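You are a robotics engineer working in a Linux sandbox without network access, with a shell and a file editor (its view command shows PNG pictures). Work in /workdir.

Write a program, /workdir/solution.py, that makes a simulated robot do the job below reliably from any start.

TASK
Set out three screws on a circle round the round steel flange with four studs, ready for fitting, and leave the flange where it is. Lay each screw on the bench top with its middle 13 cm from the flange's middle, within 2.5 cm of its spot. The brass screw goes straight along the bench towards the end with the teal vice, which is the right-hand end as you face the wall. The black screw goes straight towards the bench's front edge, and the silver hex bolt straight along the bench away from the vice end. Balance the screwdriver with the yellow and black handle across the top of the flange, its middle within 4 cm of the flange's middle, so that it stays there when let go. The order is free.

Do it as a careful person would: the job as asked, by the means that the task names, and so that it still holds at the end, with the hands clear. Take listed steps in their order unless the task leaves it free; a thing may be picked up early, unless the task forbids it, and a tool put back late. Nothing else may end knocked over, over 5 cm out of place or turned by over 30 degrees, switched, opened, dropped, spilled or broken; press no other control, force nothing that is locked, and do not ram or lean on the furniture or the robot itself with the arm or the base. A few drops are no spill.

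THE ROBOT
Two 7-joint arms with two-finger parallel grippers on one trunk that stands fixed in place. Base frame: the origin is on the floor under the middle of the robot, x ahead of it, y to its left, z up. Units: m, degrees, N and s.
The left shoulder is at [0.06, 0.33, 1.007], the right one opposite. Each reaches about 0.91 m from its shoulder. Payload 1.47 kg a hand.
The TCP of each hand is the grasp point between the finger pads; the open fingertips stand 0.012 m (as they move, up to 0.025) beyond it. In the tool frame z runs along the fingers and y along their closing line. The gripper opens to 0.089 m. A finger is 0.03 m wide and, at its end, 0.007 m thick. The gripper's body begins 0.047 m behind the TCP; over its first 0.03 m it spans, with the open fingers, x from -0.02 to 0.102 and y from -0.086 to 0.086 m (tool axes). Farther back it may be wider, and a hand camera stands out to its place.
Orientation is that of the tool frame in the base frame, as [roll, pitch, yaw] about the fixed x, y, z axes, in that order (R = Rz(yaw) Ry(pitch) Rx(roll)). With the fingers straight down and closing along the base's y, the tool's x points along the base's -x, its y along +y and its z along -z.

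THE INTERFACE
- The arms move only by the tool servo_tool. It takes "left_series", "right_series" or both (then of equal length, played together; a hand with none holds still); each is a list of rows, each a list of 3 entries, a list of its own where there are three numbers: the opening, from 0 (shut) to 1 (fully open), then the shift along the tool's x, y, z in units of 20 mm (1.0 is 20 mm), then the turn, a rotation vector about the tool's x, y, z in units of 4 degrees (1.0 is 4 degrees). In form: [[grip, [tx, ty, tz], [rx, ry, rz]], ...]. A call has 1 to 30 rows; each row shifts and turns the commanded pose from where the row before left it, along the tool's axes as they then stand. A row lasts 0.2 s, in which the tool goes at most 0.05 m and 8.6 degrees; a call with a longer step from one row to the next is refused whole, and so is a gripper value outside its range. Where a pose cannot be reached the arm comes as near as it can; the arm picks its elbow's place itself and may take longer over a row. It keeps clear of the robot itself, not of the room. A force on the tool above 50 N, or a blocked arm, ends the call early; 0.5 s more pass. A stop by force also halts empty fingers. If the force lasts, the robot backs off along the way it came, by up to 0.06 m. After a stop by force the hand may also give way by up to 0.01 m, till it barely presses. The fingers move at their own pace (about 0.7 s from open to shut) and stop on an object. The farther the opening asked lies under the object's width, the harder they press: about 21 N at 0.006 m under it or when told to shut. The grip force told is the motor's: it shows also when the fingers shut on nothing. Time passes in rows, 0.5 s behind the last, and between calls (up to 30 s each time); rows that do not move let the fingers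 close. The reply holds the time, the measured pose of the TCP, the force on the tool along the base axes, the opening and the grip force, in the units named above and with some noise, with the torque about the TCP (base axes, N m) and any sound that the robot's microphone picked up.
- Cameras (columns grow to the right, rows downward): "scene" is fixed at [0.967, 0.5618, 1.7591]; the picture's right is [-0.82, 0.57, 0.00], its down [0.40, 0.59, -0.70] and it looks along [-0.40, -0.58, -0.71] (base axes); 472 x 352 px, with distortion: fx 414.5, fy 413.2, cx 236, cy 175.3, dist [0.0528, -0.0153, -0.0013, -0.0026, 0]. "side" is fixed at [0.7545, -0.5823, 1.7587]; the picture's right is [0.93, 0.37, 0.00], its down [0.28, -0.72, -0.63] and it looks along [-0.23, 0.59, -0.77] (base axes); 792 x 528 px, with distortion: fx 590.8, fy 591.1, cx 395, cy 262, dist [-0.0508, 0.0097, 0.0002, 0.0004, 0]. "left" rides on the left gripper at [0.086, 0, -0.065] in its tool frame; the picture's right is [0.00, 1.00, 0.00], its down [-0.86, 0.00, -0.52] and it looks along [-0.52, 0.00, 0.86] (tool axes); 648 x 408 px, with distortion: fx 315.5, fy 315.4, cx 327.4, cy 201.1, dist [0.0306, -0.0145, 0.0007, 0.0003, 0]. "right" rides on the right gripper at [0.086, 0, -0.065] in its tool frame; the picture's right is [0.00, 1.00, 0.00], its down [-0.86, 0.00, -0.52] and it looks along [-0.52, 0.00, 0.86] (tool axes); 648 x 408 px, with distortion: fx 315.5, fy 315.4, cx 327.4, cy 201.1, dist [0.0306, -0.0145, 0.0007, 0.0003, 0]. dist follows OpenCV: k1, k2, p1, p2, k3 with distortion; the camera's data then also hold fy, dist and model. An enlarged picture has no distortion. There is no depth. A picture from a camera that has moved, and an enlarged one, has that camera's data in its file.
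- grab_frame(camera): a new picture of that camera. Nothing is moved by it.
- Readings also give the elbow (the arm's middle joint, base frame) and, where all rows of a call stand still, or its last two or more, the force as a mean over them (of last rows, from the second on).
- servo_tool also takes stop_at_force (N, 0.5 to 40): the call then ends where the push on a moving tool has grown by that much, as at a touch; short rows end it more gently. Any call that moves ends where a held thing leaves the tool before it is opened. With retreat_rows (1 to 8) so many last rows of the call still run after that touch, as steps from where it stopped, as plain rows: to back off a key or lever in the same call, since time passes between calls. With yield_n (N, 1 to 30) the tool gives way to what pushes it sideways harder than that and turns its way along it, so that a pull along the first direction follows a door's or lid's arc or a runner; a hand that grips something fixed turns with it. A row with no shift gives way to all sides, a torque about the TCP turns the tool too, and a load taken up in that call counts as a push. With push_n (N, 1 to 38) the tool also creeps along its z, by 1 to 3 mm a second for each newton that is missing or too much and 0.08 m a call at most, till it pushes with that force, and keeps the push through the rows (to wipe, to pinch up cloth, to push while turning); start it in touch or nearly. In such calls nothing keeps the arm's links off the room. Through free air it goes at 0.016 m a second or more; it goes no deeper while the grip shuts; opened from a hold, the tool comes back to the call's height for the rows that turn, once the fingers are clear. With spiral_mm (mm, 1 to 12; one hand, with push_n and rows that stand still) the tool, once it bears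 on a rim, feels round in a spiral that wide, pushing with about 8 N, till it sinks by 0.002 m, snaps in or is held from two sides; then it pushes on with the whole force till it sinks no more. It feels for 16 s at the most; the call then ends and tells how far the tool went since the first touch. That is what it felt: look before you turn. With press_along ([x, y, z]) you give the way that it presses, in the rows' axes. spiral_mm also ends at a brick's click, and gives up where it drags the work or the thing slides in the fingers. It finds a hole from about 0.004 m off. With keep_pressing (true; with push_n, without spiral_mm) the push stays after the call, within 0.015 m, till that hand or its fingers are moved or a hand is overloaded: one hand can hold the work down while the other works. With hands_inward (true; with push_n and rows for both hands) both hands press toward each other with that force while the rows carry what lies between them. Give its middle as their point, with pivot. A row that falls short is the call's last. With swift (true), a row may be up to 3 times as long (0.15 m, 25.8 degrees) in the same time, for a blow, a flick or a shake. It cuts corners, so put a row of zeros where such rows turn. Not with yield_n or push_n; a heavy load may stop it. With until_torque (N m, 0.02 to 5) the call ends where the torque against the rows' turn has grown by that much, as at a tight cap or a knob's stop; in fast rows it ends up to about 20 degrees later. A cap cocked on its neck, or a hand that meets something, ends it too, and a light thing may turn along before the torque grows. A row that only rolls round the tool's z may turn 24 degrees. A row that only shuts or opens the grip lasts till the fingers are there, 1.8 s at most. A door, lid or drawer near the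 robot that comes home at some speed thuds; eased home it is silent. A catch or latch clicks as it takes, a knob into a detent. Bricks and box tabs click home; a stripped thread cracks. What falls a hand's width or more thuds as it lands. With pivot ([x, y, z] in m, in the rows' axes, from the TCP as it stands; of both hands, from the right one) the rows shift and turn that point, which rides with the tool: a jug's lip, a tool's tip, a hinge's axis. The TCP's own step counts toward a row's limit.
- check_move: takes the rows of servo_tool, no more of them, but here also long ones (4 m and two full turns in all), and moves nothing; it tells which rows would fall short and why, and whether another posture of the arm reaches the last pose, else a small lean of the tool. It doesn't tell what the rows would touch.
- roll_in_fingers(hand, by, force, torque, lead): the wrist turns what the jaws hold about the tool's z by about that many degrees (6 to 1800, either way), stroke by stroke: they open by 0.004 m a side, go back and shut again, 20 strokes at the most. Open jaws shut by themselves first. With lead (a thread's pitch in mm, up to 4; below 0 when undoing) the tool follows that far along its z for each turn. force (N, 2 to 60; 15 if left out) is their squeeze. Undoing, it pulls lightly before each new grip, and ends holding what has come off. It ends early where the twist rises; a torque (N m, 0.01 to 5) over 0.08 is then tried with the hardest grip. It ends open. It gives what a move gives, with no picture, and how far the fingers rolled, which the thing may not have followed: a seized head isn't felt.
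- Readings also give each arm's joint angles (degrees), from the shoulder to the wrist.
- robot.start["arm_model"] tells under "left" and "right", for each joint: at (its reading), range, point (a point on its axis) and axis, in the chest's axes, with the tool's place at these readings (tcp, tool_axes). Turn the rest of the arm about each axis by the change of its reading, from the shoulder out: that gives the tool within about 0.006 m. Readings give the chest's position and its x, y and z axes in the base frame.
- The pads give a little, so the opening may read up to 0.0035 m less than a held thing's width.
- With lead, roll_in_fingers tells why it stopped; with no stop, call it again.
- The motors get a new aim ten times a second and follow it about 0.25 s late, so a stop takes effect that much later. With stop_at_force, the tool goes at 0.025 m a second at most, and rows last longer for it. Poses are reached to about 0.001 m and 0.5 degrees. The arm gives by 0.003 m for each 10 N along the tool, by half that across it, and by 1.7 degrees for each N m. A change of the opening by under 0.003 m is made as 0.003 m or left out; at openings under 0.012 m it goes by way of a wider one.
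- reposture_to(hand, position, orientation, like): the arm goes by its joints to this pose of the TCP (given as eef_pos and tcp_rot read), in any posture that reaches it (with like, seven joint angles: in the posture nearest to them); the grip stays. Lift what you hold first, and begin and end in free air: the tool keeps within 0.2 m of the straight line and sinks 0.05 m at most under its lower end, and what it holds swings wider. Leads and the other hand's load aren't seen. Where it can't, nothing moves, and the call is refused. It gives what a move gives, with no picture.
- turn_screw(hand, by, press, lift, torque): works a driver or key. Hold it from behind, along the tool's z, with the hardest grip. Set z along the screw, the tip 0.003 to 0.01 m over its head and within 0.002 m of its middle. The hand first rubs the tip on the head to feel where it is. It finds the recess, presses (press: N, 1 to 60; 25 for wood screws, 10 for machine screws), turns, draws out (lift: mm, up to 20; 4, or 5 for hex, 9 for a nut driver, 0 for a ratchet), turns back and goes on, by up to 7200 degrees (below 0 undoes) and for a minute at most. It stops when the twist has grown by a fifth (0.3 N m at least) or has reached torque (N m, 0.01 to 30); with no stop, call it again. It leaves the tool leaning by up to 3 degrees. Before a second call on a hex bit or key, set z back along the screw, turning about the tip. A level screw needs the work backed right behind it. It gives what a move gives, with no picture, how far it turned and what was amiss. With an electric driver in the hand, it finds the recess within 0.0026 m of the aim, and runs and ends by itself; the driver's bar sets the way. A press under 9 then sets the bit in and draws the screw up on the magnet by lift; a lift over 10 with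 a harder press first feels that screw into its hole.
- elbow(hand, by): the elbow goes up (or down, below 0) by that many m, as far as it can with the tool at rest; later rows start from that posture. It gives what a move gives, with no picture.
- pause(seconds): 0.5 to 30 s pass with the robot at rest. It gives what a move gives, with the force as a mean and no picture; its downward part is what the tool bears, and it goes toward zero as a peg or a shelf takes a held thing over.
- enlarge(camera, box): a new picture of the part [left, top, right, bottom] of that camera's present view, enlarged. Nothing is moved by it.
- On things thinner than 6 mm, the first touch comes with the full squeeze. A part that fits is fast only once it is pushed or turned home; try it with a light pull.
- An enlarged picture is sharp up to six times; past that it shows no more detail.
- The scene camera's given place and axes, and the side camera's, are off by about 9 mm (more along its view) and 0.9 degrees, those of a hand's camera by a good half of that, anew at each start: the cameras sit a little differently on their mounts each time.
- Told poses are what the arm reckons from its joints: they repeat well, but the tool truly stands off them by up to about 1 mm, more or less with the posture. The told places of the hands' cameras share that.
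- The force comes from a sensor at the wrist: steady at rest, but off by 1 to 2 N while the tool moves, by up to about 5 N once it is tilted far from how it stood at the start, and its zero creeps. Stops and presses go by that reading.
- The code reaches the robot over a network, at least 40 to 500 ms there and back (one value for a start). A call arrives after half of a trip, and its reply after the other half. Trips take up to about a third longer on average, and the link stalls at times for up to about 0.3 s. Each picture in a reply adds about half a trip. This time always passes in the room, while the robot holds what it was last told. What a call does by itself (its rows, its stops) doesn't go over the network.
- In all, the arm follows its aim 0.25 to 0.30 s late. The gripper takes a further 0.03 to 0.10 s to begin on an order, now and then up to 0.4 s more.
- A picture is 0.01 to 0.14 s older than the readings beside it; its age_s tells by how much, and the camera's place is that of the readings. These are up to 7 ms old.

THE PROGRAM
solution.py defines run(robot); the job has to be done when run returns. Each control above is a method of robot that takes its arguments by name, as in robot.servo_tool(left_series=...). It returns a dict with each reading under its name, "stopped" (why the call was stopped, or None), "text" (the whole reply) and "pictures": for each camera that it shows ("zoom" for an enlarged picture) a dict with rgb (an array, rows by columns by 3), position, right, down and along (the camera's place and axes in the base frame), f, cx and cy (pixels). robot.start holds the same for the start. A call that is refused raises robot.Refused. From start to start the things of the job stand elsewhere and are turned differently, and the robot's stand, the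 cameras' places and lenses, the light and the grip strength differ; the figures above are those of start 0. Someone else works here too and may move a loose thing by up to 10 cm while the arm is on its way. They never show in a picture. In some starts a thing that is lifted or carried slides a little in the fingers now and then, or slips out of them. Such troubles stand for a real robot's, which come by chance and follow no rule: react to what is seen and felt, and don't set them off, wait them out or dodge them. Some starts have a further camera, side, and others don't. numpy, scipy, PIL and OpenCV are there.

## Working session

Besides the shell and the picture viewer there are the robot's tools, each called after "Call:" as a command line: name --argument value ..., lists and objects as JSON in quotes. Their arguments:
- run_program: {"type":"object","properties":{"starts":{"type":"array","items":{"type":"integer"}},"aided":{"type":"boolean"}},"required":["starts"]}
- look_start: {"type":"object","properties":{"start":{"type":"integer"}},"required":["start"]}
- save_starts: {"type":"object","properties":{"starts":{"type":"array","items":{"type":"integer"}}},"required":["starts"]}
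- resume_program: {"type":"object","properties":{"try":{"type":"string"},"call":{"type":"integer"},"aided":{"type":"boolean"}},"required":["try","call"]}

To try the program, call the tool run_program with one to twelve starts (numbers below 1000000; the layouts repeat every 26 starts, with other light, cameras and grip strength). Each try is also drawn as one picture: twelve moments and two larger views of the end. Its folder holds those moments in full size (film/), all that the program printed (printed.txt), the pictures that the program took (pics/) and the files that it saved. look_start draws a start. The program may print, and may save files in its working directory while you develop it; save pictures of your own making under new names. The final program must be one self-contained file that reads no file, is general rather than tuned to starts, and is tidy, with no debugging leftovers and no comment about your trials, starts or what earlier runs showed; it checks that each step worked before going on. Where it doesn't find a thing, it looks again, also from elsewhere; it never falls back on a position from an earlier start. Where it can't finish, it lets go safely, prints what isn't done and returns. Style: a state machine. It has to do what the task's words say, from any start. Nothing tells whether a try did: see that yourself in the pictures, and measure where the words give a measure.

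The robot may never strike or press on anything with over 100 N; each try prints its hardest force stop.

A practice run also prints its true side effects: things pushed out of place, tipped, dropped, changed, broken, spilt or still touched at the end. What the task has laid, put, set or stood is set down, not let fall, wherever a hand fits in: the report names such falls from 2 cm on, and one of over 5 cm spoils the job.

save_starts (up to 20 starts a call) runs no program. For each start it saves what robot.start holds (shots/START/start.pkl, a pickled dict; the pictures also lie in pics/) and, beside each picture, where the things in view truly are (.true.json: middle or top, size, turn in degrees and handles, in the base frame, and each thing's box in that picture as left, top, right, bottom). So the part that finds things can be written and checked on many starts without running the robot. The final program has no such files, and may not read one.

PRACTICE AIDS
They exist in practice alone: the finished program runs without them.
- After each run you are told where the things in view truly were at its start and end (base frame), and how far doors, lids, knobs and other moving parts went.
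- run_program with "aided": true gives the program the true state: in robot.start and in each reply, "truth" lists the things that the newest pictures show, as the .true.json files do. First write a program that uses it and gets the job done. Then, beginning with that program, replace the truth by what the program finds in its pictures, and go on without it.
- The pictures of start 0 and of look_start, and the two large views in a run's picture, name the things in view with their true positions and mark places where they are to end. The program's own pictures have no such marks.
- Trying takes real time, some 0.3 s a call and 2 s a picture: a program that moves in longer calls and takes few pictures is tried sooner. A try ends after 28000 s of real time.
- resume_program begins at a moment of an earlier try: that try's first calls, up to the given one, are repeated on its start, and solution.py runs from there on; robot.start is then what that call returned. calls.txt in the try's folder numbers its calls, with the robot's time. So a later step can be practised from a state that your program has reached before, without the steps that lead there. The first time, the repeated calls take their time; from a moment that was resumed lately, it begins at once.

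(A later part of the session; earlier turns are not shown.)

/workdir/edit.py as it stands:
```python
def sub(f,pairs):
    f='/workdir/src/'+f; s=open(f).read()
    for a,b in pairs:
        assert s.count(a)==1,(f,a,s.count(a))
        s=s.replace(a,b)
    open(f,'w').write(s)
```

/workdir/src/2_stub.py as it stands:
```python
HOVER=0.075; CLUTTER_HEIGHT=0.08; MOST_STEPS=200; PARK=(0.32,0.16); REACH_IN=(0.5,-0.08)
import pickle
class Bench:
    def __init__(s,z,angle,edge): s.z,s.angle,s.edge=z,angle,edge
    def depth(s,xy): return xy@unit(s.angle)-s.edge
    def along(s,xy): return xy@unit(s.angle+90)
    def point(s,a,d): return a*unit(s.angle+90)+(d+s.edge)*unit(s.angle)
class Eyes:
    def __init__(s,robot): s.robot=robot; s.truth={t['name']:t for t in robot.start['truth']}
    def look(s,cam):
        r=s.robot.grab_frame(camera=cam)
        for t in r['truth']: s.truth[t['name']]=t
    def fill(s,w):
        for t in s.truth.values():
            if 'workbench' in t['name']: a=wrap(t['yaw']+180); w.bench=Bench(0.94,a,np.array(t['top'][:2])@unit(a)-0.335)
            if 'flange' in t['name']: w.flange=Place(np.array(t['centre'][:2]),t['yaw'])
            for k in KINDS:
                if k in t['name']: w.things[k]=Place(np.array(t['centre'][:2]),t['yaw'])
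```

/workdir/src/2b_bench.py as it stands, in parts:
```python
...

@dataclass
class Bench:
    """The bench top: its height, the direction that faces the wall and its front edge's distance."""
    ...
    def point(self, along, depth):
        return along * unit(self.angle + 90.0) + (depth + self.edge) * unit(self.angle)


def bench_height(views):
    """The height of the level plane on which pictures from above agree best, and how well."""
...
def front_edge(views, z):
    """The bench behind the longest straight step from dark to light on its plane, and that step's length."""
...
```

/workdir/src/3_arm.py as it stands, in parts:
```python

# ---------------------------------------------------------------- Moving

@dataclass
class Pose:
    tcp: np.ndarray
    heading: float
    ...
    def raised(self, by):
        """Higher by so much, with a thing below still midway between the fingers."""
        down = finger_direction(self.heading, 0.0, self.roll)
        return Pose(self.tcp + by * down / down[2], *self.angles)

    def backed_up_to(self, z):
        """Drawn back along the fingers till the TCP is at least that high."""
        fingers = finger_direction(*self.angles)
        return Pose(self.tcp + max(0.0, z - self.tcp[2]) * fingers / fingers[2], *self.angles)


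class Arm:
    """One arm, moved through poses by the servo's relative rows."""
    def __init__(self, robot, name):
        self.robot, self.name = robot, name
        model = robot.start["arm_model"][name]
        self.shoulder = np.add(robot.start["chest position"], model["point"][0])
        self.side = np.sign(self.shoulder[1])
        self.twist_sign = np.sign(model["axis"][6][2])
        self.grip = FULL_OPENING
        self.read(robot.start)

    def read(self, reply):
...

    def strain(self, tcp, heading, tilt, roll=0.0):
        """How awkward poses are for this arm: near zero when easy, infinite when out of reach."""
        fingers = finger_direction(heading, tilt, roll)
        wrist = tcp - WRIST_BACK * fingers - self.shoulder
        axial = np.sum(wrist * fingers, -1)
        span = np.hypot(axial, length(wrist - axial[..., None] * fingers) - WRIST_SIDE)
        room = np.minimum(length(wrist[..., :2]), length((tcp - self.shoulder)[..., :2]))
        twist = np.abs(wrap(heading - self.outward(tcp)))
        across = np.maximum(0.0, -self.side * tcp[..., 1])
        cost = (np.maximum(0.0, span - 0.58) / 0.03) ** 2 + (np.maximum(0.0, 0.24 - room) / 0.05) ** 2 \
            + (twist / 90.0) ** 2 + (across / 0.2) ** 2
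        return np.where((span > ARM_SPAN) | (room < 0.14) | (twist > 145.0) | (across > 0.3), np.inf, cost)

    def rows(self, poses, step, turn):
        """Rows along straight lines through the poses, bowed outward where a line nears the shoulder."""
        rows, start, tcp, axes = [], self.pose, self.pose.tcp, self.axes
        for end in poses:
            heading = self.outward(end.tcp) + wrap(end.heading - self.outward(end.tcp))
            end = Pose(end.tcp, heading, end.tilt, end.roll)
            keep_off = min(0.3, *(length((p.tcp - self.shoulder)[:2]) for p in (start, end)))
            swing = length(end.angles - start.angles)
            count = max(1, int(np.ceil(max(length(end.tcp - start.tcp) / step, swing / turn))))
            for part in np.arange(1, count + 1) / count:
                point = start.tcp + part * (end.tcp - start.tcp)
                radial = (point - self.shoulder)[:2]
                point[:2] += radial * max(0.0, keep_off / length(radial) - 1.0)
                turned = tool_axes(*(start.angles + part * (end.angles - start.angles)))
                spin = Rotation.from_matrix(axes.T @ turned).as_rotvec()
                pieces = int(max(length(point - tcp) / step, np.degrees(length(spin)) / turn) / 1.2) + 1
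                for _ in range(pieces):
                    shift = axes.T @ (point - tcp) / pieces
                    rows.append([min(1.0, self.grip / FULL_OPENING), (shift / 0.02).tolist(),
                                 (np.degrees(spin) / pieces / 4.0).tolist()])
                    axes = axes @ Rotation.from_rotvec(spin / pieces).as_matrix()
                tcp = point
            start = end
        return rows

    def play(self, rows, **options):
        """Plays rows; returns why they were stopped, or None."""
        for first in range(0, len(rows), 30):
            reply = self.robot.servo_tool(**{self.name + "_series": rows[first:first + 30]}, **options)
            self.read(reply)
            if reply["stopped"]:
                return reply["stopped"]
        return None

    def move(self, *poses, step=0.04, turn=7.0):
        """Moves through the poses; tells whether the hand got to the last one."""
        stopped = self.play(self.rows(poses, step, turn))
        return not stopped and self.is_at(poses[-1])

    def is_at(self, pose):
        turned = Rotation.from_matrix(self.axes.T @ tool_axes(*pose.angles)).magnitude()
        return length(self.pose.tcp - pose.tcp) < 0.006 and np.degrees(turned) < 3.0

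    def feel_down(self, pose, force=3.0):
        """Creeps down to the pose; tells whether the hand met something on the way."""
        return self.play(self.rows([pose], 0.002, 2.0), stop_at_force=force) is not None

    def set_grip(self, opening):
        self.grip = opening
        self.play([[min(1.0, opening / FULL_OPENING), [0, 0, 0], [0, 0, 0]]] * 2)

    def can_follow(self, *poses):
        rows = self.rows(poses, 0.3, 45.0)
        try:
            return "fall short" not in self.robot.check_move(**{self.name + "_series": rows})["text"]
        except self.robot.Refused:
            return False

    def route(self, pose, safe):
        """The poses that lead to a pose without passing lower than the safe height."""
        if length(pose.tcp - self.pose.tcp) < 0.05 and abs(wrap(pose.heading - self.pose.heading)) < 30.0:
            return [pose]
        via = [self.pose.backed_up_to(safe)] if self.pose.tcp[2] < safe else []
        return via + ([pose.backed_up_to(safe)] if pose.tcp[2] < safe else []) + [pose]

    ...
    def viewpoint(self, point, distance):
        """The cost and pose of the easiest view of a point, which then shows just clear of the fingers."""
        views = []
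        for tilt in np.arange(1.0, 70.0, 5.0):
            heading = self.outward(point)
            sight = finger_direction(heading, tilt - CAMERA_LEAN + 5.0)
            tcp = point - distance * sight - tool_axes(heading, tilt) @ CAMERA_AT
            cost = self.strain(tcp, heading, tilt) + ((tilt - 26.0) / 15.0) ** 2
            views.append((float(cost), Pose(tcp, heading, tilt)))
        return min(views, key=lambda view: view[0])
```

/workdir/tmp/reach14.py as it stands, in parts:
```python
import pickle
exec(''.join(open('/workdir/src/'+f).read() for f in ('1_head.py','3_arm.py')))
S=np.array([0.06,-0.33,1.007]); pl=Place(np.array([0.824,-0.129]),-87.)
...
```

View /workdir/tmp/a.png

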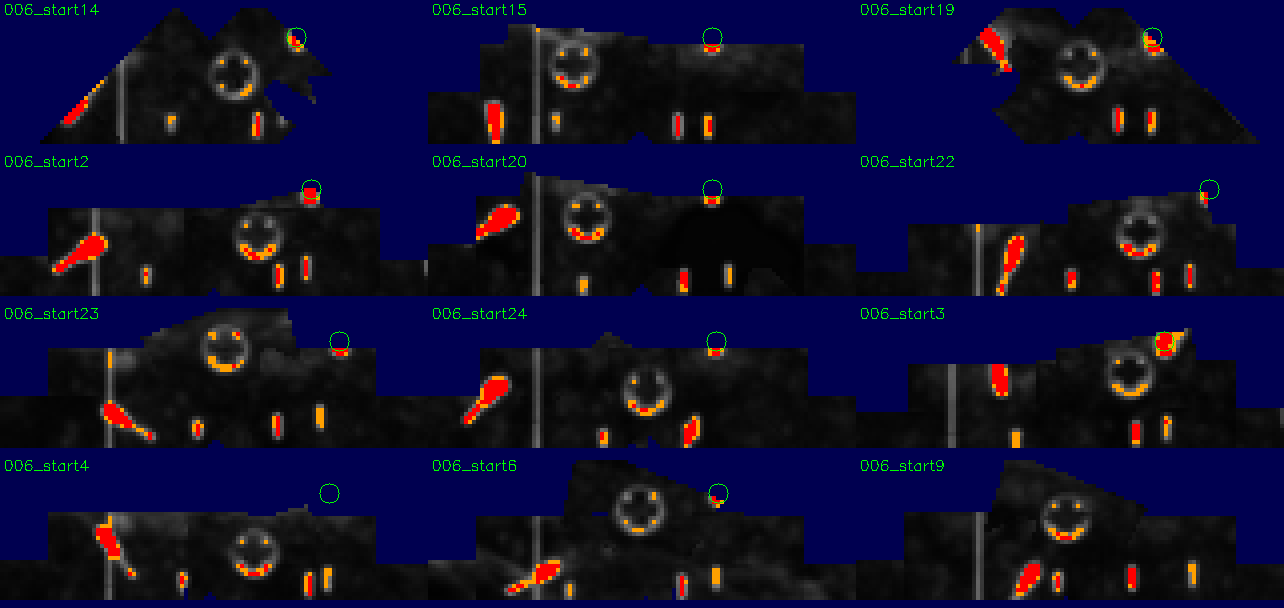

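```bash
cd /workdir; mkdir -p old; cp -r src old/src_aided; cat > src/1_head.py <<'E'
"""Sets out three screws round the flange and balances the screwdriver on top of it.

The hand cameras find the bench, the flange and the loose things. Each thing is then gripped from
above, carried low and set down by touch, and the result is looked at and put right if need be.

Lengths are in metres and angles in degrees, in the robot's base frame. A hand's pose is its TCP,
its heading (the way its camera side faces), its tilt (how far the fingers lean that way) and its
roll (how far they lean to the left of it).
"""
from collections import Counter
from dataclasses import dataclass, replace

import cv2
import numpy as np
from scipy.spatial.transform import Rotation

FLANGE, DRIVER, BRASS, BLACK, BOLT = "flange", "screwdriver", "brass screw", "black screw", "hex bolt"

# The job. Each screw's spot is given as a turn from the direction that faces the wall.
CIRCLE = 0.13
SPOT_TURN = {BRASS: -90.0, BLACK: 180.0, BOLT: 90.0}
SPOT_TOLERANCE, DRIVER_TOLERANCE = 0.025, 0.04
DRIVER_LEAD = 0.014  # its middle is laid this far past the flange's, to bring the heavy handle inboard

# The flange, and the strip of the bench within which the arms work.
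FLANGE_RADIUS, FLANGE_THICK = 0.0745, 0.016
STUD_CIRCLE, STUD_RADIUS, STUD_TOP = 0.058, 0.006, 0.030
WORK_DEPTH, WORK_SPAN = 0.56, 0.8

# The gripper and the arm.
FULL_OPENING, RELEASE = 0.089, 0.010
FINGER_HALF_WIDTH, FINGER_THICK = 0.016, 0.008
WRIST_BACK, WRIST_SIDE, ARM_SPAN, TRUNK_RADIUS = 0.247, 0.076, 0.634, 0.3
CAMERA_AT, CAMERA_LEAN = np.array([0.086, 0.0, -0.065]), 31.0
TILTS, ROLLS = np.arange(0.0, 55.0, 5.0), np.array([0.0, 10.0, -10.0, 20.0, -20.0, 30.0, -30.0])

# Heights of the hand over a thing or the bench, and the camera's distance for an overview.
CLEAR, HOVER, TRAVEL, OVERVIEW = 0.04, 0.075, 0.14, 0.31


@dataclass(frozen=True)
class Hold:
    """A way to grip a thing. Places on a thing are measured along its axis from its middle."""
    at: float
    height: float     # of the axis over what the thing lies on
    width: float
    reads: tuple      # the range of openings that read when it is gripped
    openings: tuple   # for coming down over it, roomiest first
    tip_gap: float    # left under the fingertips when they are shut
    easy_roll: float  # a hand that rolls further cannot get its fingers well round it


@dataclass(frozen=True)
class Kind:
    """The shape of a thing and its holds. Any hold after the first is only for fetching it nearer."""
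    height: float   # of its middle over what it lies on
    top: float
    outline: tuple  # (from, to, radius) of each part
    holds: tuple


SCREW = Kind(0.005, 0.014, ((-0.036, 0.036, 0.007),),
             (Hold(0.0, 0.007, 0.008, (0.003, 0.017), (0.036, 0.028, 0.021, 0.016), 0.0008, 10.0),))
KINDS = {
    BRASS: SCREW,
    BLACK: SCREW,
    BOLT: Kind(0.007, 0.016, ((-0.023, 0.023, 0.008),),
               (Hold(0.0, 0.008, 0.010, (0.005, 0.020), (0.040, 0.030, 0.024, 0.020), 0.0008, 10.0),)),
    DRIVER: Kind(0.0155, 0.032, ((-0.092, -0.012, 0.017), (0.0, 0.104, 0.004)),
                 (Hold(-0.045, 0.0155, 0.033, (0.022, 0.039), (0.060, 0.050, 0.043), 0.002, 14.0),
                  Hold(0.028, 0.0155, 0.006, (0.002, 0.011), (0.030, 0.022), 0.002, 45.0))),
}


@dataclass
class Place:
    """Where a thing lies: its middle and the direction of its axis (a screwdriver's to the tip)."""
    xy: np.ndarray
    angle: float
    score: float = 0.0

    def at(self, along):
        return self.xy + np.multiply.outer(along, unit(self.angle))

    def is_near(self, other, distance, angle):
        return length(self.xy - other.xy) < distance and abs(wrap(self.angle - other.angle)) < angle


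def wrap(angle, period=360.0):
    return (angle + period / 2) % period - period / 2


def unit(angle):
    angle = np.radians(angle)
    return np.stack([np.cos(angle), np.sin(angle)], -1)


def bearing(vector):
    return np.degrees(np.arctan2(vector[..., 1], vector[..., 0]))


def length(vector):
    return np.linalg.norm(vector, axis=-1)


def lifted(xy, z):
    z = np.broadcast_to(z, np.shape(xy)[:-1])
    return np.concatenate([xy, z[..., None]], -1)


def finger_direction(heading, tilt, roll=0.0):
    tilt, roll = np.radians(tilt), np.radians(roll)
    level = unit(heading) * np.sin(tilt)[..., None] + unit(heading + 90.0) * (np.cos(tilt) * np.sin(roll))[..., None]
    return lifted(level, -np.cos(tilt) * np.cos(roll))


def tool_axes(heading, tilt, roll=0.0):
    x, z = finger_direction(heading, tilt + 90.0, roll), finger_direction(heading, tilt, roll)
    return np.column_stack([x, np.cross(z, x), z])


def tip_length(opening):
    """How far the fingertips stand beyond the TCP; they swing forward as they shut."""
    return np.interp(opening, [0.013, 0.027, 0.044, 0.067, 0.089], [0.0245, 0.0243, 0.0229, 0.0187, 0.0115])


def tip_depth(opening, tilt, roll):
    """How far the lowest corner of a finger lies below the TCP."""
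    tilt, roll = np.radians(tilt), np.radians(np.abs(roll))
    upright = tip_length(opening) * np.cos(tilt) + FINGER_HALF_WIDTH * np.sin(tilt)
    return upright * np.cos(roll) + (opening / 2 + FINGER_THICK) * np.sin(roll)


def pinch_lead(hold, tilt):
    """How far ahead of the TCP the tilted pads cross the axis of a thing that lies on the bench."""
    tilt = np.radians(np.maximum(tilt, 0.1))
    rise = hold.height - hold.tip_gap
    corner = tip_length(hold.width) * np.sin(tilt) - FINGER_HALF_WIDTH * np.cos(tilt)
    ahead = np.minimum(rise / np.tan(tilt), 2 * FINGER_HALF_WIDTH * np.cos(tilt))
    return corner + (ahead - rise * np.tan(tilt)) / 2


def holding_tcp(hold, place, support, heading, tilt, roll):
    """Where the TCP is when the hand holds a thing that lies at a place."""
    height = hold.tip_gap + tip_depth(hold.width, tilt, roll)
    aside = (height - hold.height) * np.tan(np.radians(roll))
    xy = place.at(hold.at) - pinch_lead(hold, tilt)[..., None] * unit(heading) - aside[..., None] * unit(heading + 90.0)
    return lifted(xy, support + height)


def on_flange(name, place, flange):
    """Whether a thing's weight rests on the flange."""
    return flange is not None and length(place.at(KINDS[name].holds[0].at) - flange.xy) < FLANGE_RADIUS


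def discs(name, place):
    """A thing's footprint as rows of x, y and radius."""
    return np.concatenate([lifted(place.at(np.linspace(a, b, 9)), radius) for a, b, radius in KINDS[name].outline])


def finger_discs(hold, place, opening):
    """The footprint of the two fingers where they straddle a thing."""
    line = place.at(hold.at + np.linspace(-0.02, 0.02, 7))
    side = (opening + FINGER_THICK) / 2 * unit(place.angle + 90.0)
    return lifted(np.concatenate([line - side, line + side]), FINGER_THICK / 2)


def gaps(own, others):
    """The gap from each of some discs to the nearest of one's own."""
    return (length(own[:, None, :2] - others[None, :, :2]) - own[:, None, 2] - others[None, :, 2]).min(0)
E
cat > src/2_view.py <<'E'


# ---------------------------------------------------------------- Seeing

LEAST_FINGER_MATCH, LEAST_FLANGE_MATCH, LEAST_MATCH = 0.45, 0.48, 0.62
LEAST_AGREEMENT, LEAST_EDGE = 0.15, 0.4

# The edges of a fully open finger that show against the bench, and a hull of all of it (tool axes).
FINGER_OUTLINE = np.array([[0.016, 0.0515, -0.004], [0.016, 0.0515, 0.0115], [0.016, 0.0445, 0.0115],
                           [-0.016, 0.0445, 0.0115], [-0.016, 0.0445, -0.012]])
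FINGER_HULL = np.array([[x, y, z] for x in (-0.018, 0.018) for y, z in
                        ((0.042, 0.014), (0.054, 0.014), (0.042, -0.05), (0.059, -0.012), (0.07, -0.05))])


def grid(centre, half_size, step):
    """Points over a level square; columns run along x and rows along y."""
    ticks = np.arange(-round(half_size / step), round(half_size / step) + 1) * step
    return centre + np.stack(np.meshgrid(ticks, ticks), -1)


def smooth(image, sigma):
    return cv2.GaussianBlur(image, (0, 0), sigma)


def slopes(image):
    return np.stack([cv2.Sobel(image, cv2.CV_32F, *order) / 8 for order in ((1, 0), (0, 1))], -1)


def shrunk(mask, pixels):
    return cv2.erode(mask.astype(np.uint8), np.ones((2 * pixels + 1,) * 2, np.uint8)) > 0


def pick(image, pixels):
    return cv2.remap(image, pixels.astype(np.float32), None, cv2.INTER_LINEAR)


class View:
    """A hand camera's picture. The camera's told place is corrected by an offset in its own axes."""

    def __init__(self, picture, offset=(0.0, 0.0, 0.0)):
        self.rgb = picture["rgb"].astype(np.float32)
        self.axes = np.array([picture["right"], picture["down"], picture["along"]])
        self.told_position = np.array(picture["position"])
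        self.position = self.told_position + np.dot(offset, self.axes)
        self.focal = np.array([picture["f"], picture.get("fy", picture["f"])])
        self.centre = np.array([picture["cx"], picture["cy"]])
        self.distortion = picture.get("dist", np.zeros(5))
        self.clear = np.full(self.rgb.shape[:2], 255, np.uint8)
        for side in (1, -1):
            corners = self.project(self.from_tool(FINGER_HULL * [1, side, 1]))
            cv2.fillConvexPoly(self.clear, cv2.convexHull(corners.astype(np.int32)), 0)

    def from_tool(self, points):
        lean = np.radians(CAMERA_LEAN)
        mount = np.array([[0.0, 1.0, 0.0], [-np.cos(lean), 0.0, -np.sin(lean)], [-np.sin(lean), 0.0, np.cos(lean)]])
        return self.told_position + (points - CAMERA_AT) @ mount.T @ self.axes

    def project(self, points):
        rays = (points - self.position) @ self.axes.T
        x, y = (np.clip(rays[..., i] / np.maximum(rays[..., 2], 1e-3), -1.3, 1.3) for i in (0, 1))
        k1, k2, p1, p2, k3 = self.distortion
        r2 = x * x + y * y
        radial = 1 + r2 * (k1 + r2 * (k2 + r2 * k3))
        across = x * radial + 2 * p1 * x * y + p2 * (r2 + 2 * x * x)
        down = y * radial + p1 * (r2 + 2 * y * y) + 2 * p2 * x * y
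        return np.stack([across, down], -1) * self.focal + self.centre

    def along_ray(self, xy, z, other_z):
        """Where the line of sight through a point crosses another height."""
        return self.position[:2] + (xy - self.position[:2]) * (self.position[2] - other_z) / (self.position[2] - z)

    def footprint(self, z):
        """The middle and half size of a square that holds what the picture shows well of a level plane."""
        height = self.position[2] - z
        return self.position[:2] - height * self.axes[2, :2] / self.axes[2, 2], min(0.45, 1.3 * height)

    def shows(self, points):
        """Which points of a grid lie in the picture and clear of the fingers."""
        return pick(self.clear, self.project(points)) > 250

    def sample(self, points, step):
        """The log colours at a grid of points so far apart, and which of them the picture shows."""
        pixels = self.project(points)
        blur = 0.5 * step * self.focal[0] / (self.position[2] - points[0, 0, 2])
        image = smooth(self.rgb, min(blur, 3.0)) if blur > 0.5 else self.rgb
        colours = cv2.remap(image, pixels.astype(np.float32), None, cv2.INTER_LINEAR, borderMode=cv2.BORDER_REPLICATE)
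        return np.log(colours + 10.0), pick(self.clear, pixels) > 250


def camera_offset(picture):
    """How far a hand camera sits off its told place, from where its own open fingers show, and how clearly."""
    view = View(picture)
    grey = np.log(view.rgb.mean(-1) + 10.0)
    parts = np.linspace(0.15, 0.85, 8)[:, None, None]
    rim = (FINGER_OUTLINE[:-1] + parts * np.diff(FINGER_OUTLINE, axis=0)).reshape(-1, 3)
    points = view.from_tool(np.concatenate([rim, rim * [1, -1, 1]]))
    ways = np.diff(view.project(view.from_tool(FINGER_OUTLINE)), axis=0)
    outward = np.tile(ways[:, ::-1] * [-1, 1] / length(ways)[:, None], (len(parts), 1))
    outward = np.concatenate([outward, outward * [-1, 1]])
    best = np.zeros(3)
    for span, sigma in ((0.014, 4.0), (0.003, 1.5), (0.0008, 1.5)):
        offsets = best + np.stack(np.meshgrid(*[np.linspace(-span, span, 15)] * 3), -1).reshape(-1, 3)
        rise = pick(slopes(smooth(grey, sigma)), view.project(points - (offsets @ view.axes)[:, None]))
        scores = np.tanh(np.sum(rise * outward, -1) * sigma / 0.3).mean(-1)
        best = offsets[np.argmax(scores)]
    return best, scores.max()


class Camera:
    """A hand's camera, with the clearest measure so far of how it sits on its mount."""

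    def __init__(self, robot, name):
        self.robot, self.name = robot, name
        self.offset, self.match = np.zeros(3), LEAST_FINGER_MATCH

    def take(self):
        picture = self.robot.grab_frame(camera=self.name)["pictures"][self.name]
        offset, match = camera_offset(picture)
        if match > self.match:
            self.offset, self.match = offset, match
        return picture

    def view(self, picture):
        return View(picture, self.offset)
E
python - <<'E'
s=open('/workdir/src/2b_bench.py').read()
s='\n\n'+s[s.index('@dataclass\nclass Bench'):]
s=s.replace("""        return along * unit(self.angle + 90.0) + (depth + self.edge) * unit(self.angle)""","""        return np.multiply.outer(along, unit(self.angle + 90.0)) + np.multiply.outer(depth + self.edge, unit(self.angle))""")
open('/workdir/src/2b_bench.py','w').write(s)
E
cat > src/2c_find.py <<'E'


class Sheet:
    """A view laid flat on a plane over the bench, as layers that tell how it differs from the bare top."""

    def __init__(self, view, bench, centre, half_size, height, step):
        self.view, self.z, self.step = view, bench.z + height, step
        self.points = grid(centre, half_size, step)
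        colours, seen = view.sample(lifted(self.points, self.z), step)
        depth = bench.depth(self.points)
        self.top = seen & (depth > 0.012) & (depth < WORK_DEPTH)
        change = (colours - self.bare_top(colours)) * self.top[..., None]
        dark, yellow = -change.mean(-1), change[..., :2].mean(-1) - change[..., 2]
        rise = slopes(smooth(colours.mean(-1), 0.001 / step)) * shrunk(self.top, 2)[..., None] * (0.004 / step)
        self.layers = {
            "edges": smooth(np.tanh(length(rise) / 0.12)[..., None] * unit(2.0 * bearing(rise)), 0.7),
            "busy": np.tanh((length(rise) + 0.3 * np.abs(dark)) / 0.35),
            "black": np.tanh(np.maximum(0.0, dark - 2.0 * np.maximum(0.0, yellow - 0.1)) / 0.9),
            "brassy": np.tanh(yellow / 0.45),
            "yellow": np.tanh(np.maximum(0.0, yellow - 0.6 * np.maximum(0.0, dark) - 0.05) / 0.3),
        }

    def bare_top(self, colours):
        """The colours that the top would have with nothing on it."""
        weight, window = self.top.astype(np.float32), (round(0.15 / self.step),) * 2
        nearby = cv2.blur(colours * weight[..., None], window) / (cv2.blur(weight, window)[..., None] + 1e-4)
        filled = np.clip(45.0 * np.where(self.top[..., None], colours, nearby), 0, 255).astype(np.uint8)
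        middle = cv2.medianBlur(filled, 2 * round(0.06 / self.step) + 1)
        return smooth(middle.astype(np.float32) + 0.5, 0.004 / self.step) / 45.0

    def read(self, layer, places, offsets):
        """A layer's values at each offset from each place."""
        places, offsets = ((part / self.step).astype(np.float32) for part in (places - self.points[0, 0], offsets))
        return cv2.remap(self.layers[layer], *(places[:, i, None] + offsets[:, i] for i in (0, 1)), cv2.INTER_LINEAR)

    def marked(self, layer, spread, taken):
        """Points outside the taken discs near which a layer stands out."""
        share = smooth(self.layers[layer], spread / self.step)
        points = self.points[(share > 0.15) & (np.indices(share.shape).sum(0) % 2 == 0)]
        for x, y, radius in taken:
            points = points[length(points - [x, y]) > radius]
        return points[::len(points) // 6000 + 1]

    def best(self, score, places, angles):
        """The place and angle at which a pattern scores highest."""
        def box(layer, start, end, right, left):
            """For each place, the mean of a layer over a rectangle in the pattern's own axes."""
            along, across = (np.linspace(a, b, round(abs(b - a) / (1.6 * self.step)) + 1)
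                             for a, b in ((start, end), (right, left)))
            offsets = along[:, None, None] * unit(angle) + across[:, None] * unit(angle + 90.0)
            return self.read(layer, places, offsets.reshape(-1, 2)).mean(1)

        found = Place(self.points[0, 0], 0.0, -np.inf)
        for angle in angles if len(places) else ():
            scores = score(box)
            if scores.max() > found.score:
                found = Place(places[np.argmax(scores)], angle, float(scores.max()))
        return found

    def roundness(self, centres, radius, count):
        """How much of a circle round each centre runs along an edge."""
        angles = np.linspace(0.0, 360.0, count, endpoint=False)
        return np.sum(self.read("edges", centres, radius * unit(angles)) * unit(2.0 * angles), -1).mean(1)

    def roughness(self, points):
        """How dense the edges are round a grid of points; infinite where the picture doesn't show it."""
        pixels = (points - self.points[0, 0]) / self.step
        shown = pick(shrunk(self.top, round(0.012 / self.step)).astype(np.float32), pixels) > 0.99
        return np.where(shown, pick(smooth(self.layers["busy"], 0.01 / self.step), pixels), np.inf)


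def band(box, layer, start, end, width, near, far):
    """How far a layer stands out in a strip along the axis, over strips on both sides of it."""
    sides = box(layer, start, end, near, far) + box(layer, start, end, -far, -near)
    return box(layer, start, end, -width, width) - sides / 2


def evenly(parts):
    """A mean that favours parts which are all there."""
    return (np.min(parts, 0) + np.mean(parts, 0)) / 2


def screw_score(box, layer):
    """A thin bar of one colour, with a head at one end and nothing beyond either."""
    lengths = (-0.043, -0.025), (-0.025, 0.016), (0.016, 0.034)
    shank = evenly([band(box, layer, *part, 0.003, 0.007, 0.013) for part in lengths])
    head = box(layer, -0.043, -0.038, -0.007, 0.007) - box(layer, 0.029, 0.034, -0.007, 0.007)
    beyond = np.maximum(box(layer, -0.058, -0.046, -0.003, 0.003), box(layer, 0.040, 0.054, -0.003, 0.003))
    return shank + 0.15 * head - np.maximum(beyond, 0.0)


def brass_score(box):
    return screw_score(box, "brassy") / 0.7


def black_score(box):
    return screw_score(box, "black") / 0.55


def bolt_score(box):
    """The bolt has the bench's own colour, so it is known by its edges: a short, wide bar of them."""
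    lengths = (-0.031, -0.012), (-0.012, 0.012), (0.012, 0.031)
    body = evenly([box("busy", *part, side * 0.003, side * 0.009) for part in lengths for side in (1, -1)])
    sides = box("busy", -0.03, 0.03, 0.016, 0.022) + box("busy", -0.03, 0.03, -0.022, -0.016)
    beyond = box("busy", -0.048, -0.037, -0.009, 0.009) + box("busy", 0.037, 0.048, -0.009, 0.009)
    black, brassy = box("black", -0.028, 0.028, -0.003, 0.003), box("brassy", -0.028, 0.028, -0.004, 0.004)
    coloured = np.maximum(0.0, np.maximum(black - 0.5, brassy - 0.3))
    return (body - 0.4 * sides - 0.5 * beyond - coloured) / 0.42


def driver_score(box):
    """A black grip between a yellow butt and a yellow collar; the shaft tells which is which."""
    butt = band(box, "yellow", -0.108, -0.094, 0.013, 0.016, 0.028)
    collar = band(box, "yellow", -0.028, -0.006, 0.012, 0.014, 0.026)
    grip = box("black", -0.085, -0.038, -0.006, 0.006) - box("yellow", -0.085, -0.038, -0.006, 0.006)
    handle = 0.5 * np.min([butt, collar, grip], 0) + 0.25 * (butt + collar)
    shaft = evenly([box("busy", start, start + 0.02, -0.008, 0.008) for start in (0.008, 0.028, 0.048)])
    behind = evenly([box("busy", start, start - 0.02, -0.008, 0.008) for start in (-0.12, -0.14, -0.16)])
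    return handle * (0.85 + 0.15 * np.tanh((shaft - behind) / 0.15)) / 0.6


@dataclass(frozen=True)
class Pattern:
    """How a thing is told in a picture."""
    score: object  # about one for a good match
    layer: str     # stands out near the thing's middle,
    spread: float  # within this distance
    period: float  # the turn after which the thing looks the same
    frame: tuple   # (from, to, half width) of the strip that has to be in view

    def in_view(self, view, place, z):
        start, end, width = self.frame
        across = np.linspace(-width, width, 3)[:, None, None] * unit(place.angle + 90.0)
        return view.shows(lifted(place.at(np.linspace(start, end, 12)) + across, z)).all()


PATTERNS = {DRIVER: Pattern(driver_score, "yellow", 0.012, 360.0, (-0.12, 0.03, 0.014)),
            BRASS: Pattern(brass_score, "brassy", 0.002, 360.0, (-0.048, 0.042, 0.008)),
            BLACK: Pattern(black_score, "black", 0.002, 360.0, (-0.052, 0.048, 0.010)),
            BOLT: Pattern(bolt_score, "busy", 0.002, 180.0, (-0.046, 0.046, 0.016))}


def middle_height(name, place, bench, flange):
    return bench.z + FLANGE_THICK * on_flange(name, place, flange) + KINDS[name].height


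def best_match(name, sheet, bench, flange, taken):
    """The best match for a thing on a sheet, made exact on a finer sheet at the thing's own height."""
    pattern = PATTERNS[name]
    places = sheet.marked(pattern.layer, pattern.spread, taken)
    place = sheet.best(pattern.score, places, np.arange(0.0, pattern.period, 7.5))
    if place.score < LEAST_MATCH / 2:
        return place
    z = middle_height(name, place, bench, flange)
    place.xy = sheet.view.along_ray(place.xy, sheet.z, z)
    fine = Sheet(sheet.view, bench, place.xy, 0.075 - pattern.frame[0], z - bench.z, 0.001)
    for span, step, turns in ((0.012, 0.002, np.arange(-9.0, 10.0, 3.0)), (0.002, 0.0005, np.arange(-2.0, 3.0))):
        place = fine.best(pattern.score, grid(place.xy, span, step).reshape(-1, 2), place.angle + turns)
    return place


def find_things(low, high, bench, flange):
    """The things that a picture shows whole. Each patch of it goes to the thing that matches it best."""
    rim = lifted(flange.xy + 0.07 * unit(np.arange(0.0, 360.0, 10.0)), 0.02) if flange else np.zeros((0, 3))
    found, taken = {}, np.zeros((0, 3))
    for rivals in ([DRIVER], [BRASS], [BLACK, BOLT]):
        for _ in range(len(rivals) + 2):
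            sheet, barred = (high, taken) if DRIVER in rivals else (low, np.concatenate([taken, rim]))
            matches = {name: best_match(name, sheet, bench, flange, barred) for name in rivals if name not in found}
            name = max(matches, key=lambda rival: matches[rival].score, default=None)
            if name is None or matches[name].score < LEAST_MATCH:
                break
            place = matches[name]
            # A screw may show under the screwdriver's tip, so that part is left free.
            own = discs(name, place) + [0.0, 0.0, 0.008]
            taken = np.concatenate([taken, own[(own[:, :2] - place.xy) @ unit(place.angle) < 0.08]])
            if PATTERNS[name].in_view(sheet.view, place, middle_height(name, place, bench, flange)):
                found[name] = place
    return found


def find_flange(sheet, bench):
    """The flange, if the picture shows its rim and studs. Its angle points midway between two studs."""
    places = sheet.points[::2, ::2][sheet.top[::2, ::2]]
    if not len(places):
        return None
    middle = places[np.argmax(sheet.roundness(places, FLANGE_RADIUS, 48))]
    fine = Sheet(sheet.view, bench, middle, 0.12, FLANGE_THICK, 0.001)
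    places, angles = grid(middle, 0.012, 0.001).reshape(-1, 2), np.arange(0.0, 360.0, 2.0)
    tops = fine.view.along_ray(places + STUD_CIRCLE * unit(angles + 45.0)[:, None], bench.z + STUD_TOP, fine.z)
    studs = np.array([fine.roundness(top, STUD_RADIUS, 12) for top in tops]).reshape(4, -1, len(places)).mean(0)
    scores = 0.7 * fine.roundness(places, FLANGE_RADIUS, 96) + 0.5 * studs
    turn, index = np.unravel_index(np.argmax(scores), scores.shape)
    whole = fine.view.shows(lifted(places[index] + FLANGE_RADIUS * unit(angles)[None], fine.z)).mean() > 0.9
    return Place(places[index], angles[turn], scores.max()) if whole and scores.max() > LEAST_FLANGE_MATCH else None
E
cat > src/2d_world.py <<'E'


# ---------------------------------------------------------------- Knowing

CELL, ROUGH = 0.015, 0.35


class World:
    """What the pictures have shown of the bench and the things on it."""

    def __init__(self, bench):
        self.bench = bench
        self.flange = None
        self.things = {}
        self.cells = bench.point(*np.meshgrid(np.arange(-WORK_SPAN, WORK_SPAN, CELL), np.arange(0.0, WORK_DEPTH, CELL)))
        self.roughness = np.full(self.cells.shape[:2], np.inf)  # the least that any picture showed

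    def take_in(self, view):
        """Learns from a picture; returns the names of what was found in it."""
        centre, reach = view.footprint(self.bench.z)
        low = Sheet(view, self.bench, centre, reach, 0.006, 0.002)
        high = Sheet(view, self.bench, centre, reach, 0.02, 0.003)
        flange = find_flange(high, self.bench)
        self.flange = flange or self.flange
        found = find_things(low, high, self.bench, self.flange)
        found = {name: place for name, place in found.items() if not self.is_another(place, found)}
        for name, place in found.items():
            if name != DRIVER and name in self.things:
                place.angle = self.things[name].angle + wrap(place.angle - self.things[name].angle, 180.0)
            self.things[name] = place
        self.roughness = np.minimum(self.roughness, low.roughness(self.cells))
        known = self.obstacles(None)
        if len(known):
            self.roughness[gaps(known, lifted(self.cells.reshape(-1, 2), 0.025)).reshape(self.roughness.shape) < 0.0] = 0.0
        return {*found, FLANGE} if flange else {*found}

    def is_another(self, place, found):
        """Whether a match lies where another thing was seen more surely, and may be that thing."""
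        return any(length(known.xy - place.xy) < 0.025 and known.score > place.score
                   for other, known in self.things.items() if other not in found)

    def spot(self, name):
        return self.flange.xy + CIRCLE * unit(self.bench.angle + SPOT_TURN[name])

    def support(self, name, place):
        """The height of what a thing lies on."""
        return self.bench.z + FLANGE_THICK * on_flange(name, place, self.flange)

    def slack(self, name):
        """How much farther from its goal a thing could lie and still be right."""
        if name not in self.things or self.flange is None:
            return -np.inf
        place = self.things[name]
        if name != DRIVER:
            return SPOT_TOLERANCE - length(place.xy - self.spot(name))
        return DRIVER_TOLERANCE - length(place.xy - self.flange.xy) if on_flange(name, place, self.flange) else -np.inf

    def obstacles(self, name):
        """Discs for the flange and all things but one, with their heights in a fourth column."""
        parts = [[[*self.flange.xy, FLANGE_RADIUS, STUD_TOP]] if self.flange else np.zeros((0, 4))]
        for other, place in self.things.items():
            if other != name:
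                parts.append(lifted(discs(other, place), self.support(other, place) - self.bench.z + KINDS[other].top))
        return np.concatenate(parts)

    def open_space(self, own, unseen_is_open):
        """The least gap from some discs to anything on the bench that is no part of the job."""
        bare = (self.roughness < ROUGH) | (np.isinf(self.roughness) & unseen_is_open)
        space = np.minimum(cv2.distanceTransform(bare.astype(np.uint8), cv2.DIST_L2, 3) * CELL, 1.0)
        cells = np.stack([self.bench.along(own[:, :2]) + WORK_SPAN, self.bench.depth(own[:, :2])], -1) / CELL
        cells = np.clip(cells, 0.0, np.array(space.shape[::-1]) - 1.0)
        return np.min(pick(space, cells[None])[0] - own[:, 2])

    def lookouts(self, name):
        """Points to look at for a thing, with distances: where it was last, then where least is known."""
        last = self.flange if name == FLANGE else self.things.get(name)
        near = []
        if last:
            near = [(last.xy, OVERVIEW), (last.xy, 0.7 * OVERVIEW)]
            near += [(last.xy + 0.1 * unit(self.bench.angle + turn), OVERVIEW) for turn in (180.0, 90.0, -90.0)]
        unknown = np.where(np.isinf(self.roughness), 1.0, 10.0 * (self.roughness > ROUGH))
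        sweep = []
        for depths, alongs in (((0.2,), np.linspace(-0.5, 0.5, 5)), ((0.08, 0.34), np.linspace(-0.55, 0.55, 6))):
            points = [self.bench.point(along, depth) for along in alongs for depth in depths]
            sweep += sorted(points, key=lambda point: -unknown[length(self.cells - point) < 0.17].sum())
        return near + [(point, OVERVIEW) for point in sweep]
E
python - <<'E'
import sys; sys.path.insert(0,'/workdir')
from edit import sub
sub('3_arm.py',[('''        self.grip = FULL_OPENING
        self.read(robot.start)
''','''        self.camera = Camera(robot, name)
        self.grip = FULL_OPENING
        self.read(robot.start)
'''),
('''    def strain(self''','''    def winding(self, pose):
        """A pose's heading, counted so that the hand is wound less than half a turn from facing outward."""
        return self.outward(pose.tcp) + wrap(pose.heading - self.outward(pose.tcp))

    def strain(self'''),
('''            heading = self.outward(end.tcp) + wrap(end.heading - self.outward(end.tcp))
            end = Pose(end.tcp, heading, end.tilt, end.roll)
''','''            end = replace(end, heading=self.winding(end))
'''),
('''            reply = self.robot.servo_tool(**{self.name + "_series": rows[first:first + 30]}, **options)
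''','''            try:
                reply = self.robot.servo_tool(**{self.name + "_series": rows[first:first + 30]}, **options)
            except self.robot.Refused:
                return "refused"
'''),
("tilt - CAMERA_LEAN + 5.0)","tilt - CAMERA_LEAN + 9.0)"),("((tilt - 26.0) / 15.0)","((tilt - 22.0) / 15.0)"),
("force=3.0):","force=TOUCH):"),
("# ---------------------------------------------------------------- Moving\n","# ---------------------------------------------------------------- Moving\n\nTOUCH, FIRM_TOUCH = 3.0, 8.0  # N\n\n")])
E
cat > src/4_plan.py <<'E'


# ---------------------------------------------------------------- Planning

@dataclass
class Transfer:
    """One pick and one set-down. The hand faces along the thing's axis (0) or against it (180)."""
    name: str
    hold: Hold
    arm: Arm
    facing: float
    tilt: float
    roll: float
    target: Place
    final: bool

    def pose(self, place, support):
        """The pose of the hand that holds the thing as it lies at a place."""
        angles = place.angle + self.facing, self.tilt, self.roll
        return Pose(holding_tcp(self.hold, place, support, *angles), *angles)

    def held_place(self):
        """The place over which the hand has the thing now."""
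        angle = self.arm.pose.heading - self.facing
        return Place((self.arm.pose.tcp - self.pose(Place(np.zeros(2), angle), 0.0).tcp)[:2], angle)


def footprint(name, hold, place):
    """Discs for a thing and the fingers that let go of it."""
    return np.concatenate([discs(name, place), finger_discs(hold, place, hold.width + RELEASE)])


def crowding(gap, wanted):
    """The cost of a gap that is less than wanted."""
    return 4.0 * (max(0.0, wanted - gap) / wanted) ** 2


class Planner:
    """Chooses the hand, its tilt and, where no single hold serves both ends, a stop on the bench."""

    def __init__(self, arms, world):
        self.arms, self.world = arms, world

    def hold_costs(self, hold, place):
        """The cost of taking a hold on a thing at a place, indexed by hand, facing, tilt and roll."""
        heading, tilt, roll = np.meshgrid([place.angle, place.angle + 180.0], TILTS, ROLLS, indexing="ij")
        tcp = holding_tcp(hold, place, self.world.bench.z + CLEAR, heading, tilt, roll)
        lean = ((tilt - 15.0) / 30.0) ** 2 + 3.0 * (roll / hold.easy_roll) ** 2 + (roll != 0.0)
        return np.array([arm.strain(tcp, heading, tilt, roll) + lean for arm in self.arms])

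    def goals(self, name):
        """The ways in which a thing may finally lie, each with a cost."""
        world = self.world
        if name == DRIVER:
            # It has to pass between the studs.
            turns = [(world.flange.angle + quarter + skew, (skew / 4.0) ** 2)
                     for quarter in (0.0, 90.0, 180.0, 270.0) for skew in (-4.0, 0.0, 4.0)]
            return [(Place(world.flange.xy + DRIVER_LEAD * unit(angle), angle), cost) for angle, cost in turns]
        goals, obstacles = [], world.obstacles(name)
        for turn in range(0, 360, 10):
            place = Place(world.spot(name), world.bench.angle + turn)
            own = footprint(name, KINDS[name].holds[0], place)
            gap = gaps(own, obstacles).min()
            if gap > 0.004:
                goals.append((place, crowding(gap, 0.03) + crowding(world.open_space(own, True), 0.05)))
        return goals

    def stops(self, name):
        """Free places on the bench where a thing can be put down to be taken afresh, each with a cost."""
        world, bench = self.world, self.world.bench
        spots = [[*world.spot(other), 0.03, 0.0] for other in SPOT_TURN if other != name]
        obstacles, stops = np.concatenate([world.obstacles(name), spots]), []
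        here, there = bench.along(world.things[name].xy), bench.along(world.flange.xy)
        for along in np.arange(min(here, there) - 0.25, max(here, there) + 0.25, 0.05):
            for depth in (0.10, 0.14, 0.18, 0.23, 0.28, 0.34):
                for turn in range(0, 360, 30):
                    place = Place(bench.point(along, depth), bench.angle + turn)
                    own = footprint(name, KINDS[name].holds[0], place)
                    gap, edge = gaps(own, obstacles).min(), bench.depth(own[:, :2]).min()
                    if gap > 0.012 and edge > 0.03 and (space := world.open_space(own, False)) > 0.005:
                        stops.append((place, crowding(min(gap, space), 0.05) + crowding(edge, 0.09)))
        return stops

    def options(self, name, hold, targets, final):
        """Transfers from where a thing lies to the targets, each with its cost."""
        picks = self.hold_costs(hold, self.world.things[name])
        options = []
        for place, extra in targets:
            costs = picks + self.hold_costs(hold, place) + extra
            for hand, facing in np.ndindex(costs.shape[:2]):
                tilt, roll = np.unravel_index(np.argmin(costs[hand, facing]), costs.shape[2:])
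                if np.isfinite(costs[hand, facing, tilt, roll]):
                    angles = 180.0 * facing, TILTS[tilt], ROLLS[roll]
                    transfer = Transfer(name, hold, self.arms[hand], *angles, place, final)
                    options.append((costs[hand, facing, tilt, roll], transfer))
        return options

    def ranked(self, options):
        """The best few transfers, with those that pass close to clutter put back."""
        best = sorted(options, key=lambda option: option[0])[:40]
        best.sort(key=lambda option: option[0] + crowding(self.world.open_space(self.sweep(option[1]), True), 0.02))
        return [transfer for _, transfer in best]

    def transfers(self, name, stop_cost):
        """The transfers that bring a thing to its goal or a step nearer, best first."""
        goals, (hold, *spares) = self.goals(name), KINDS[name].holds
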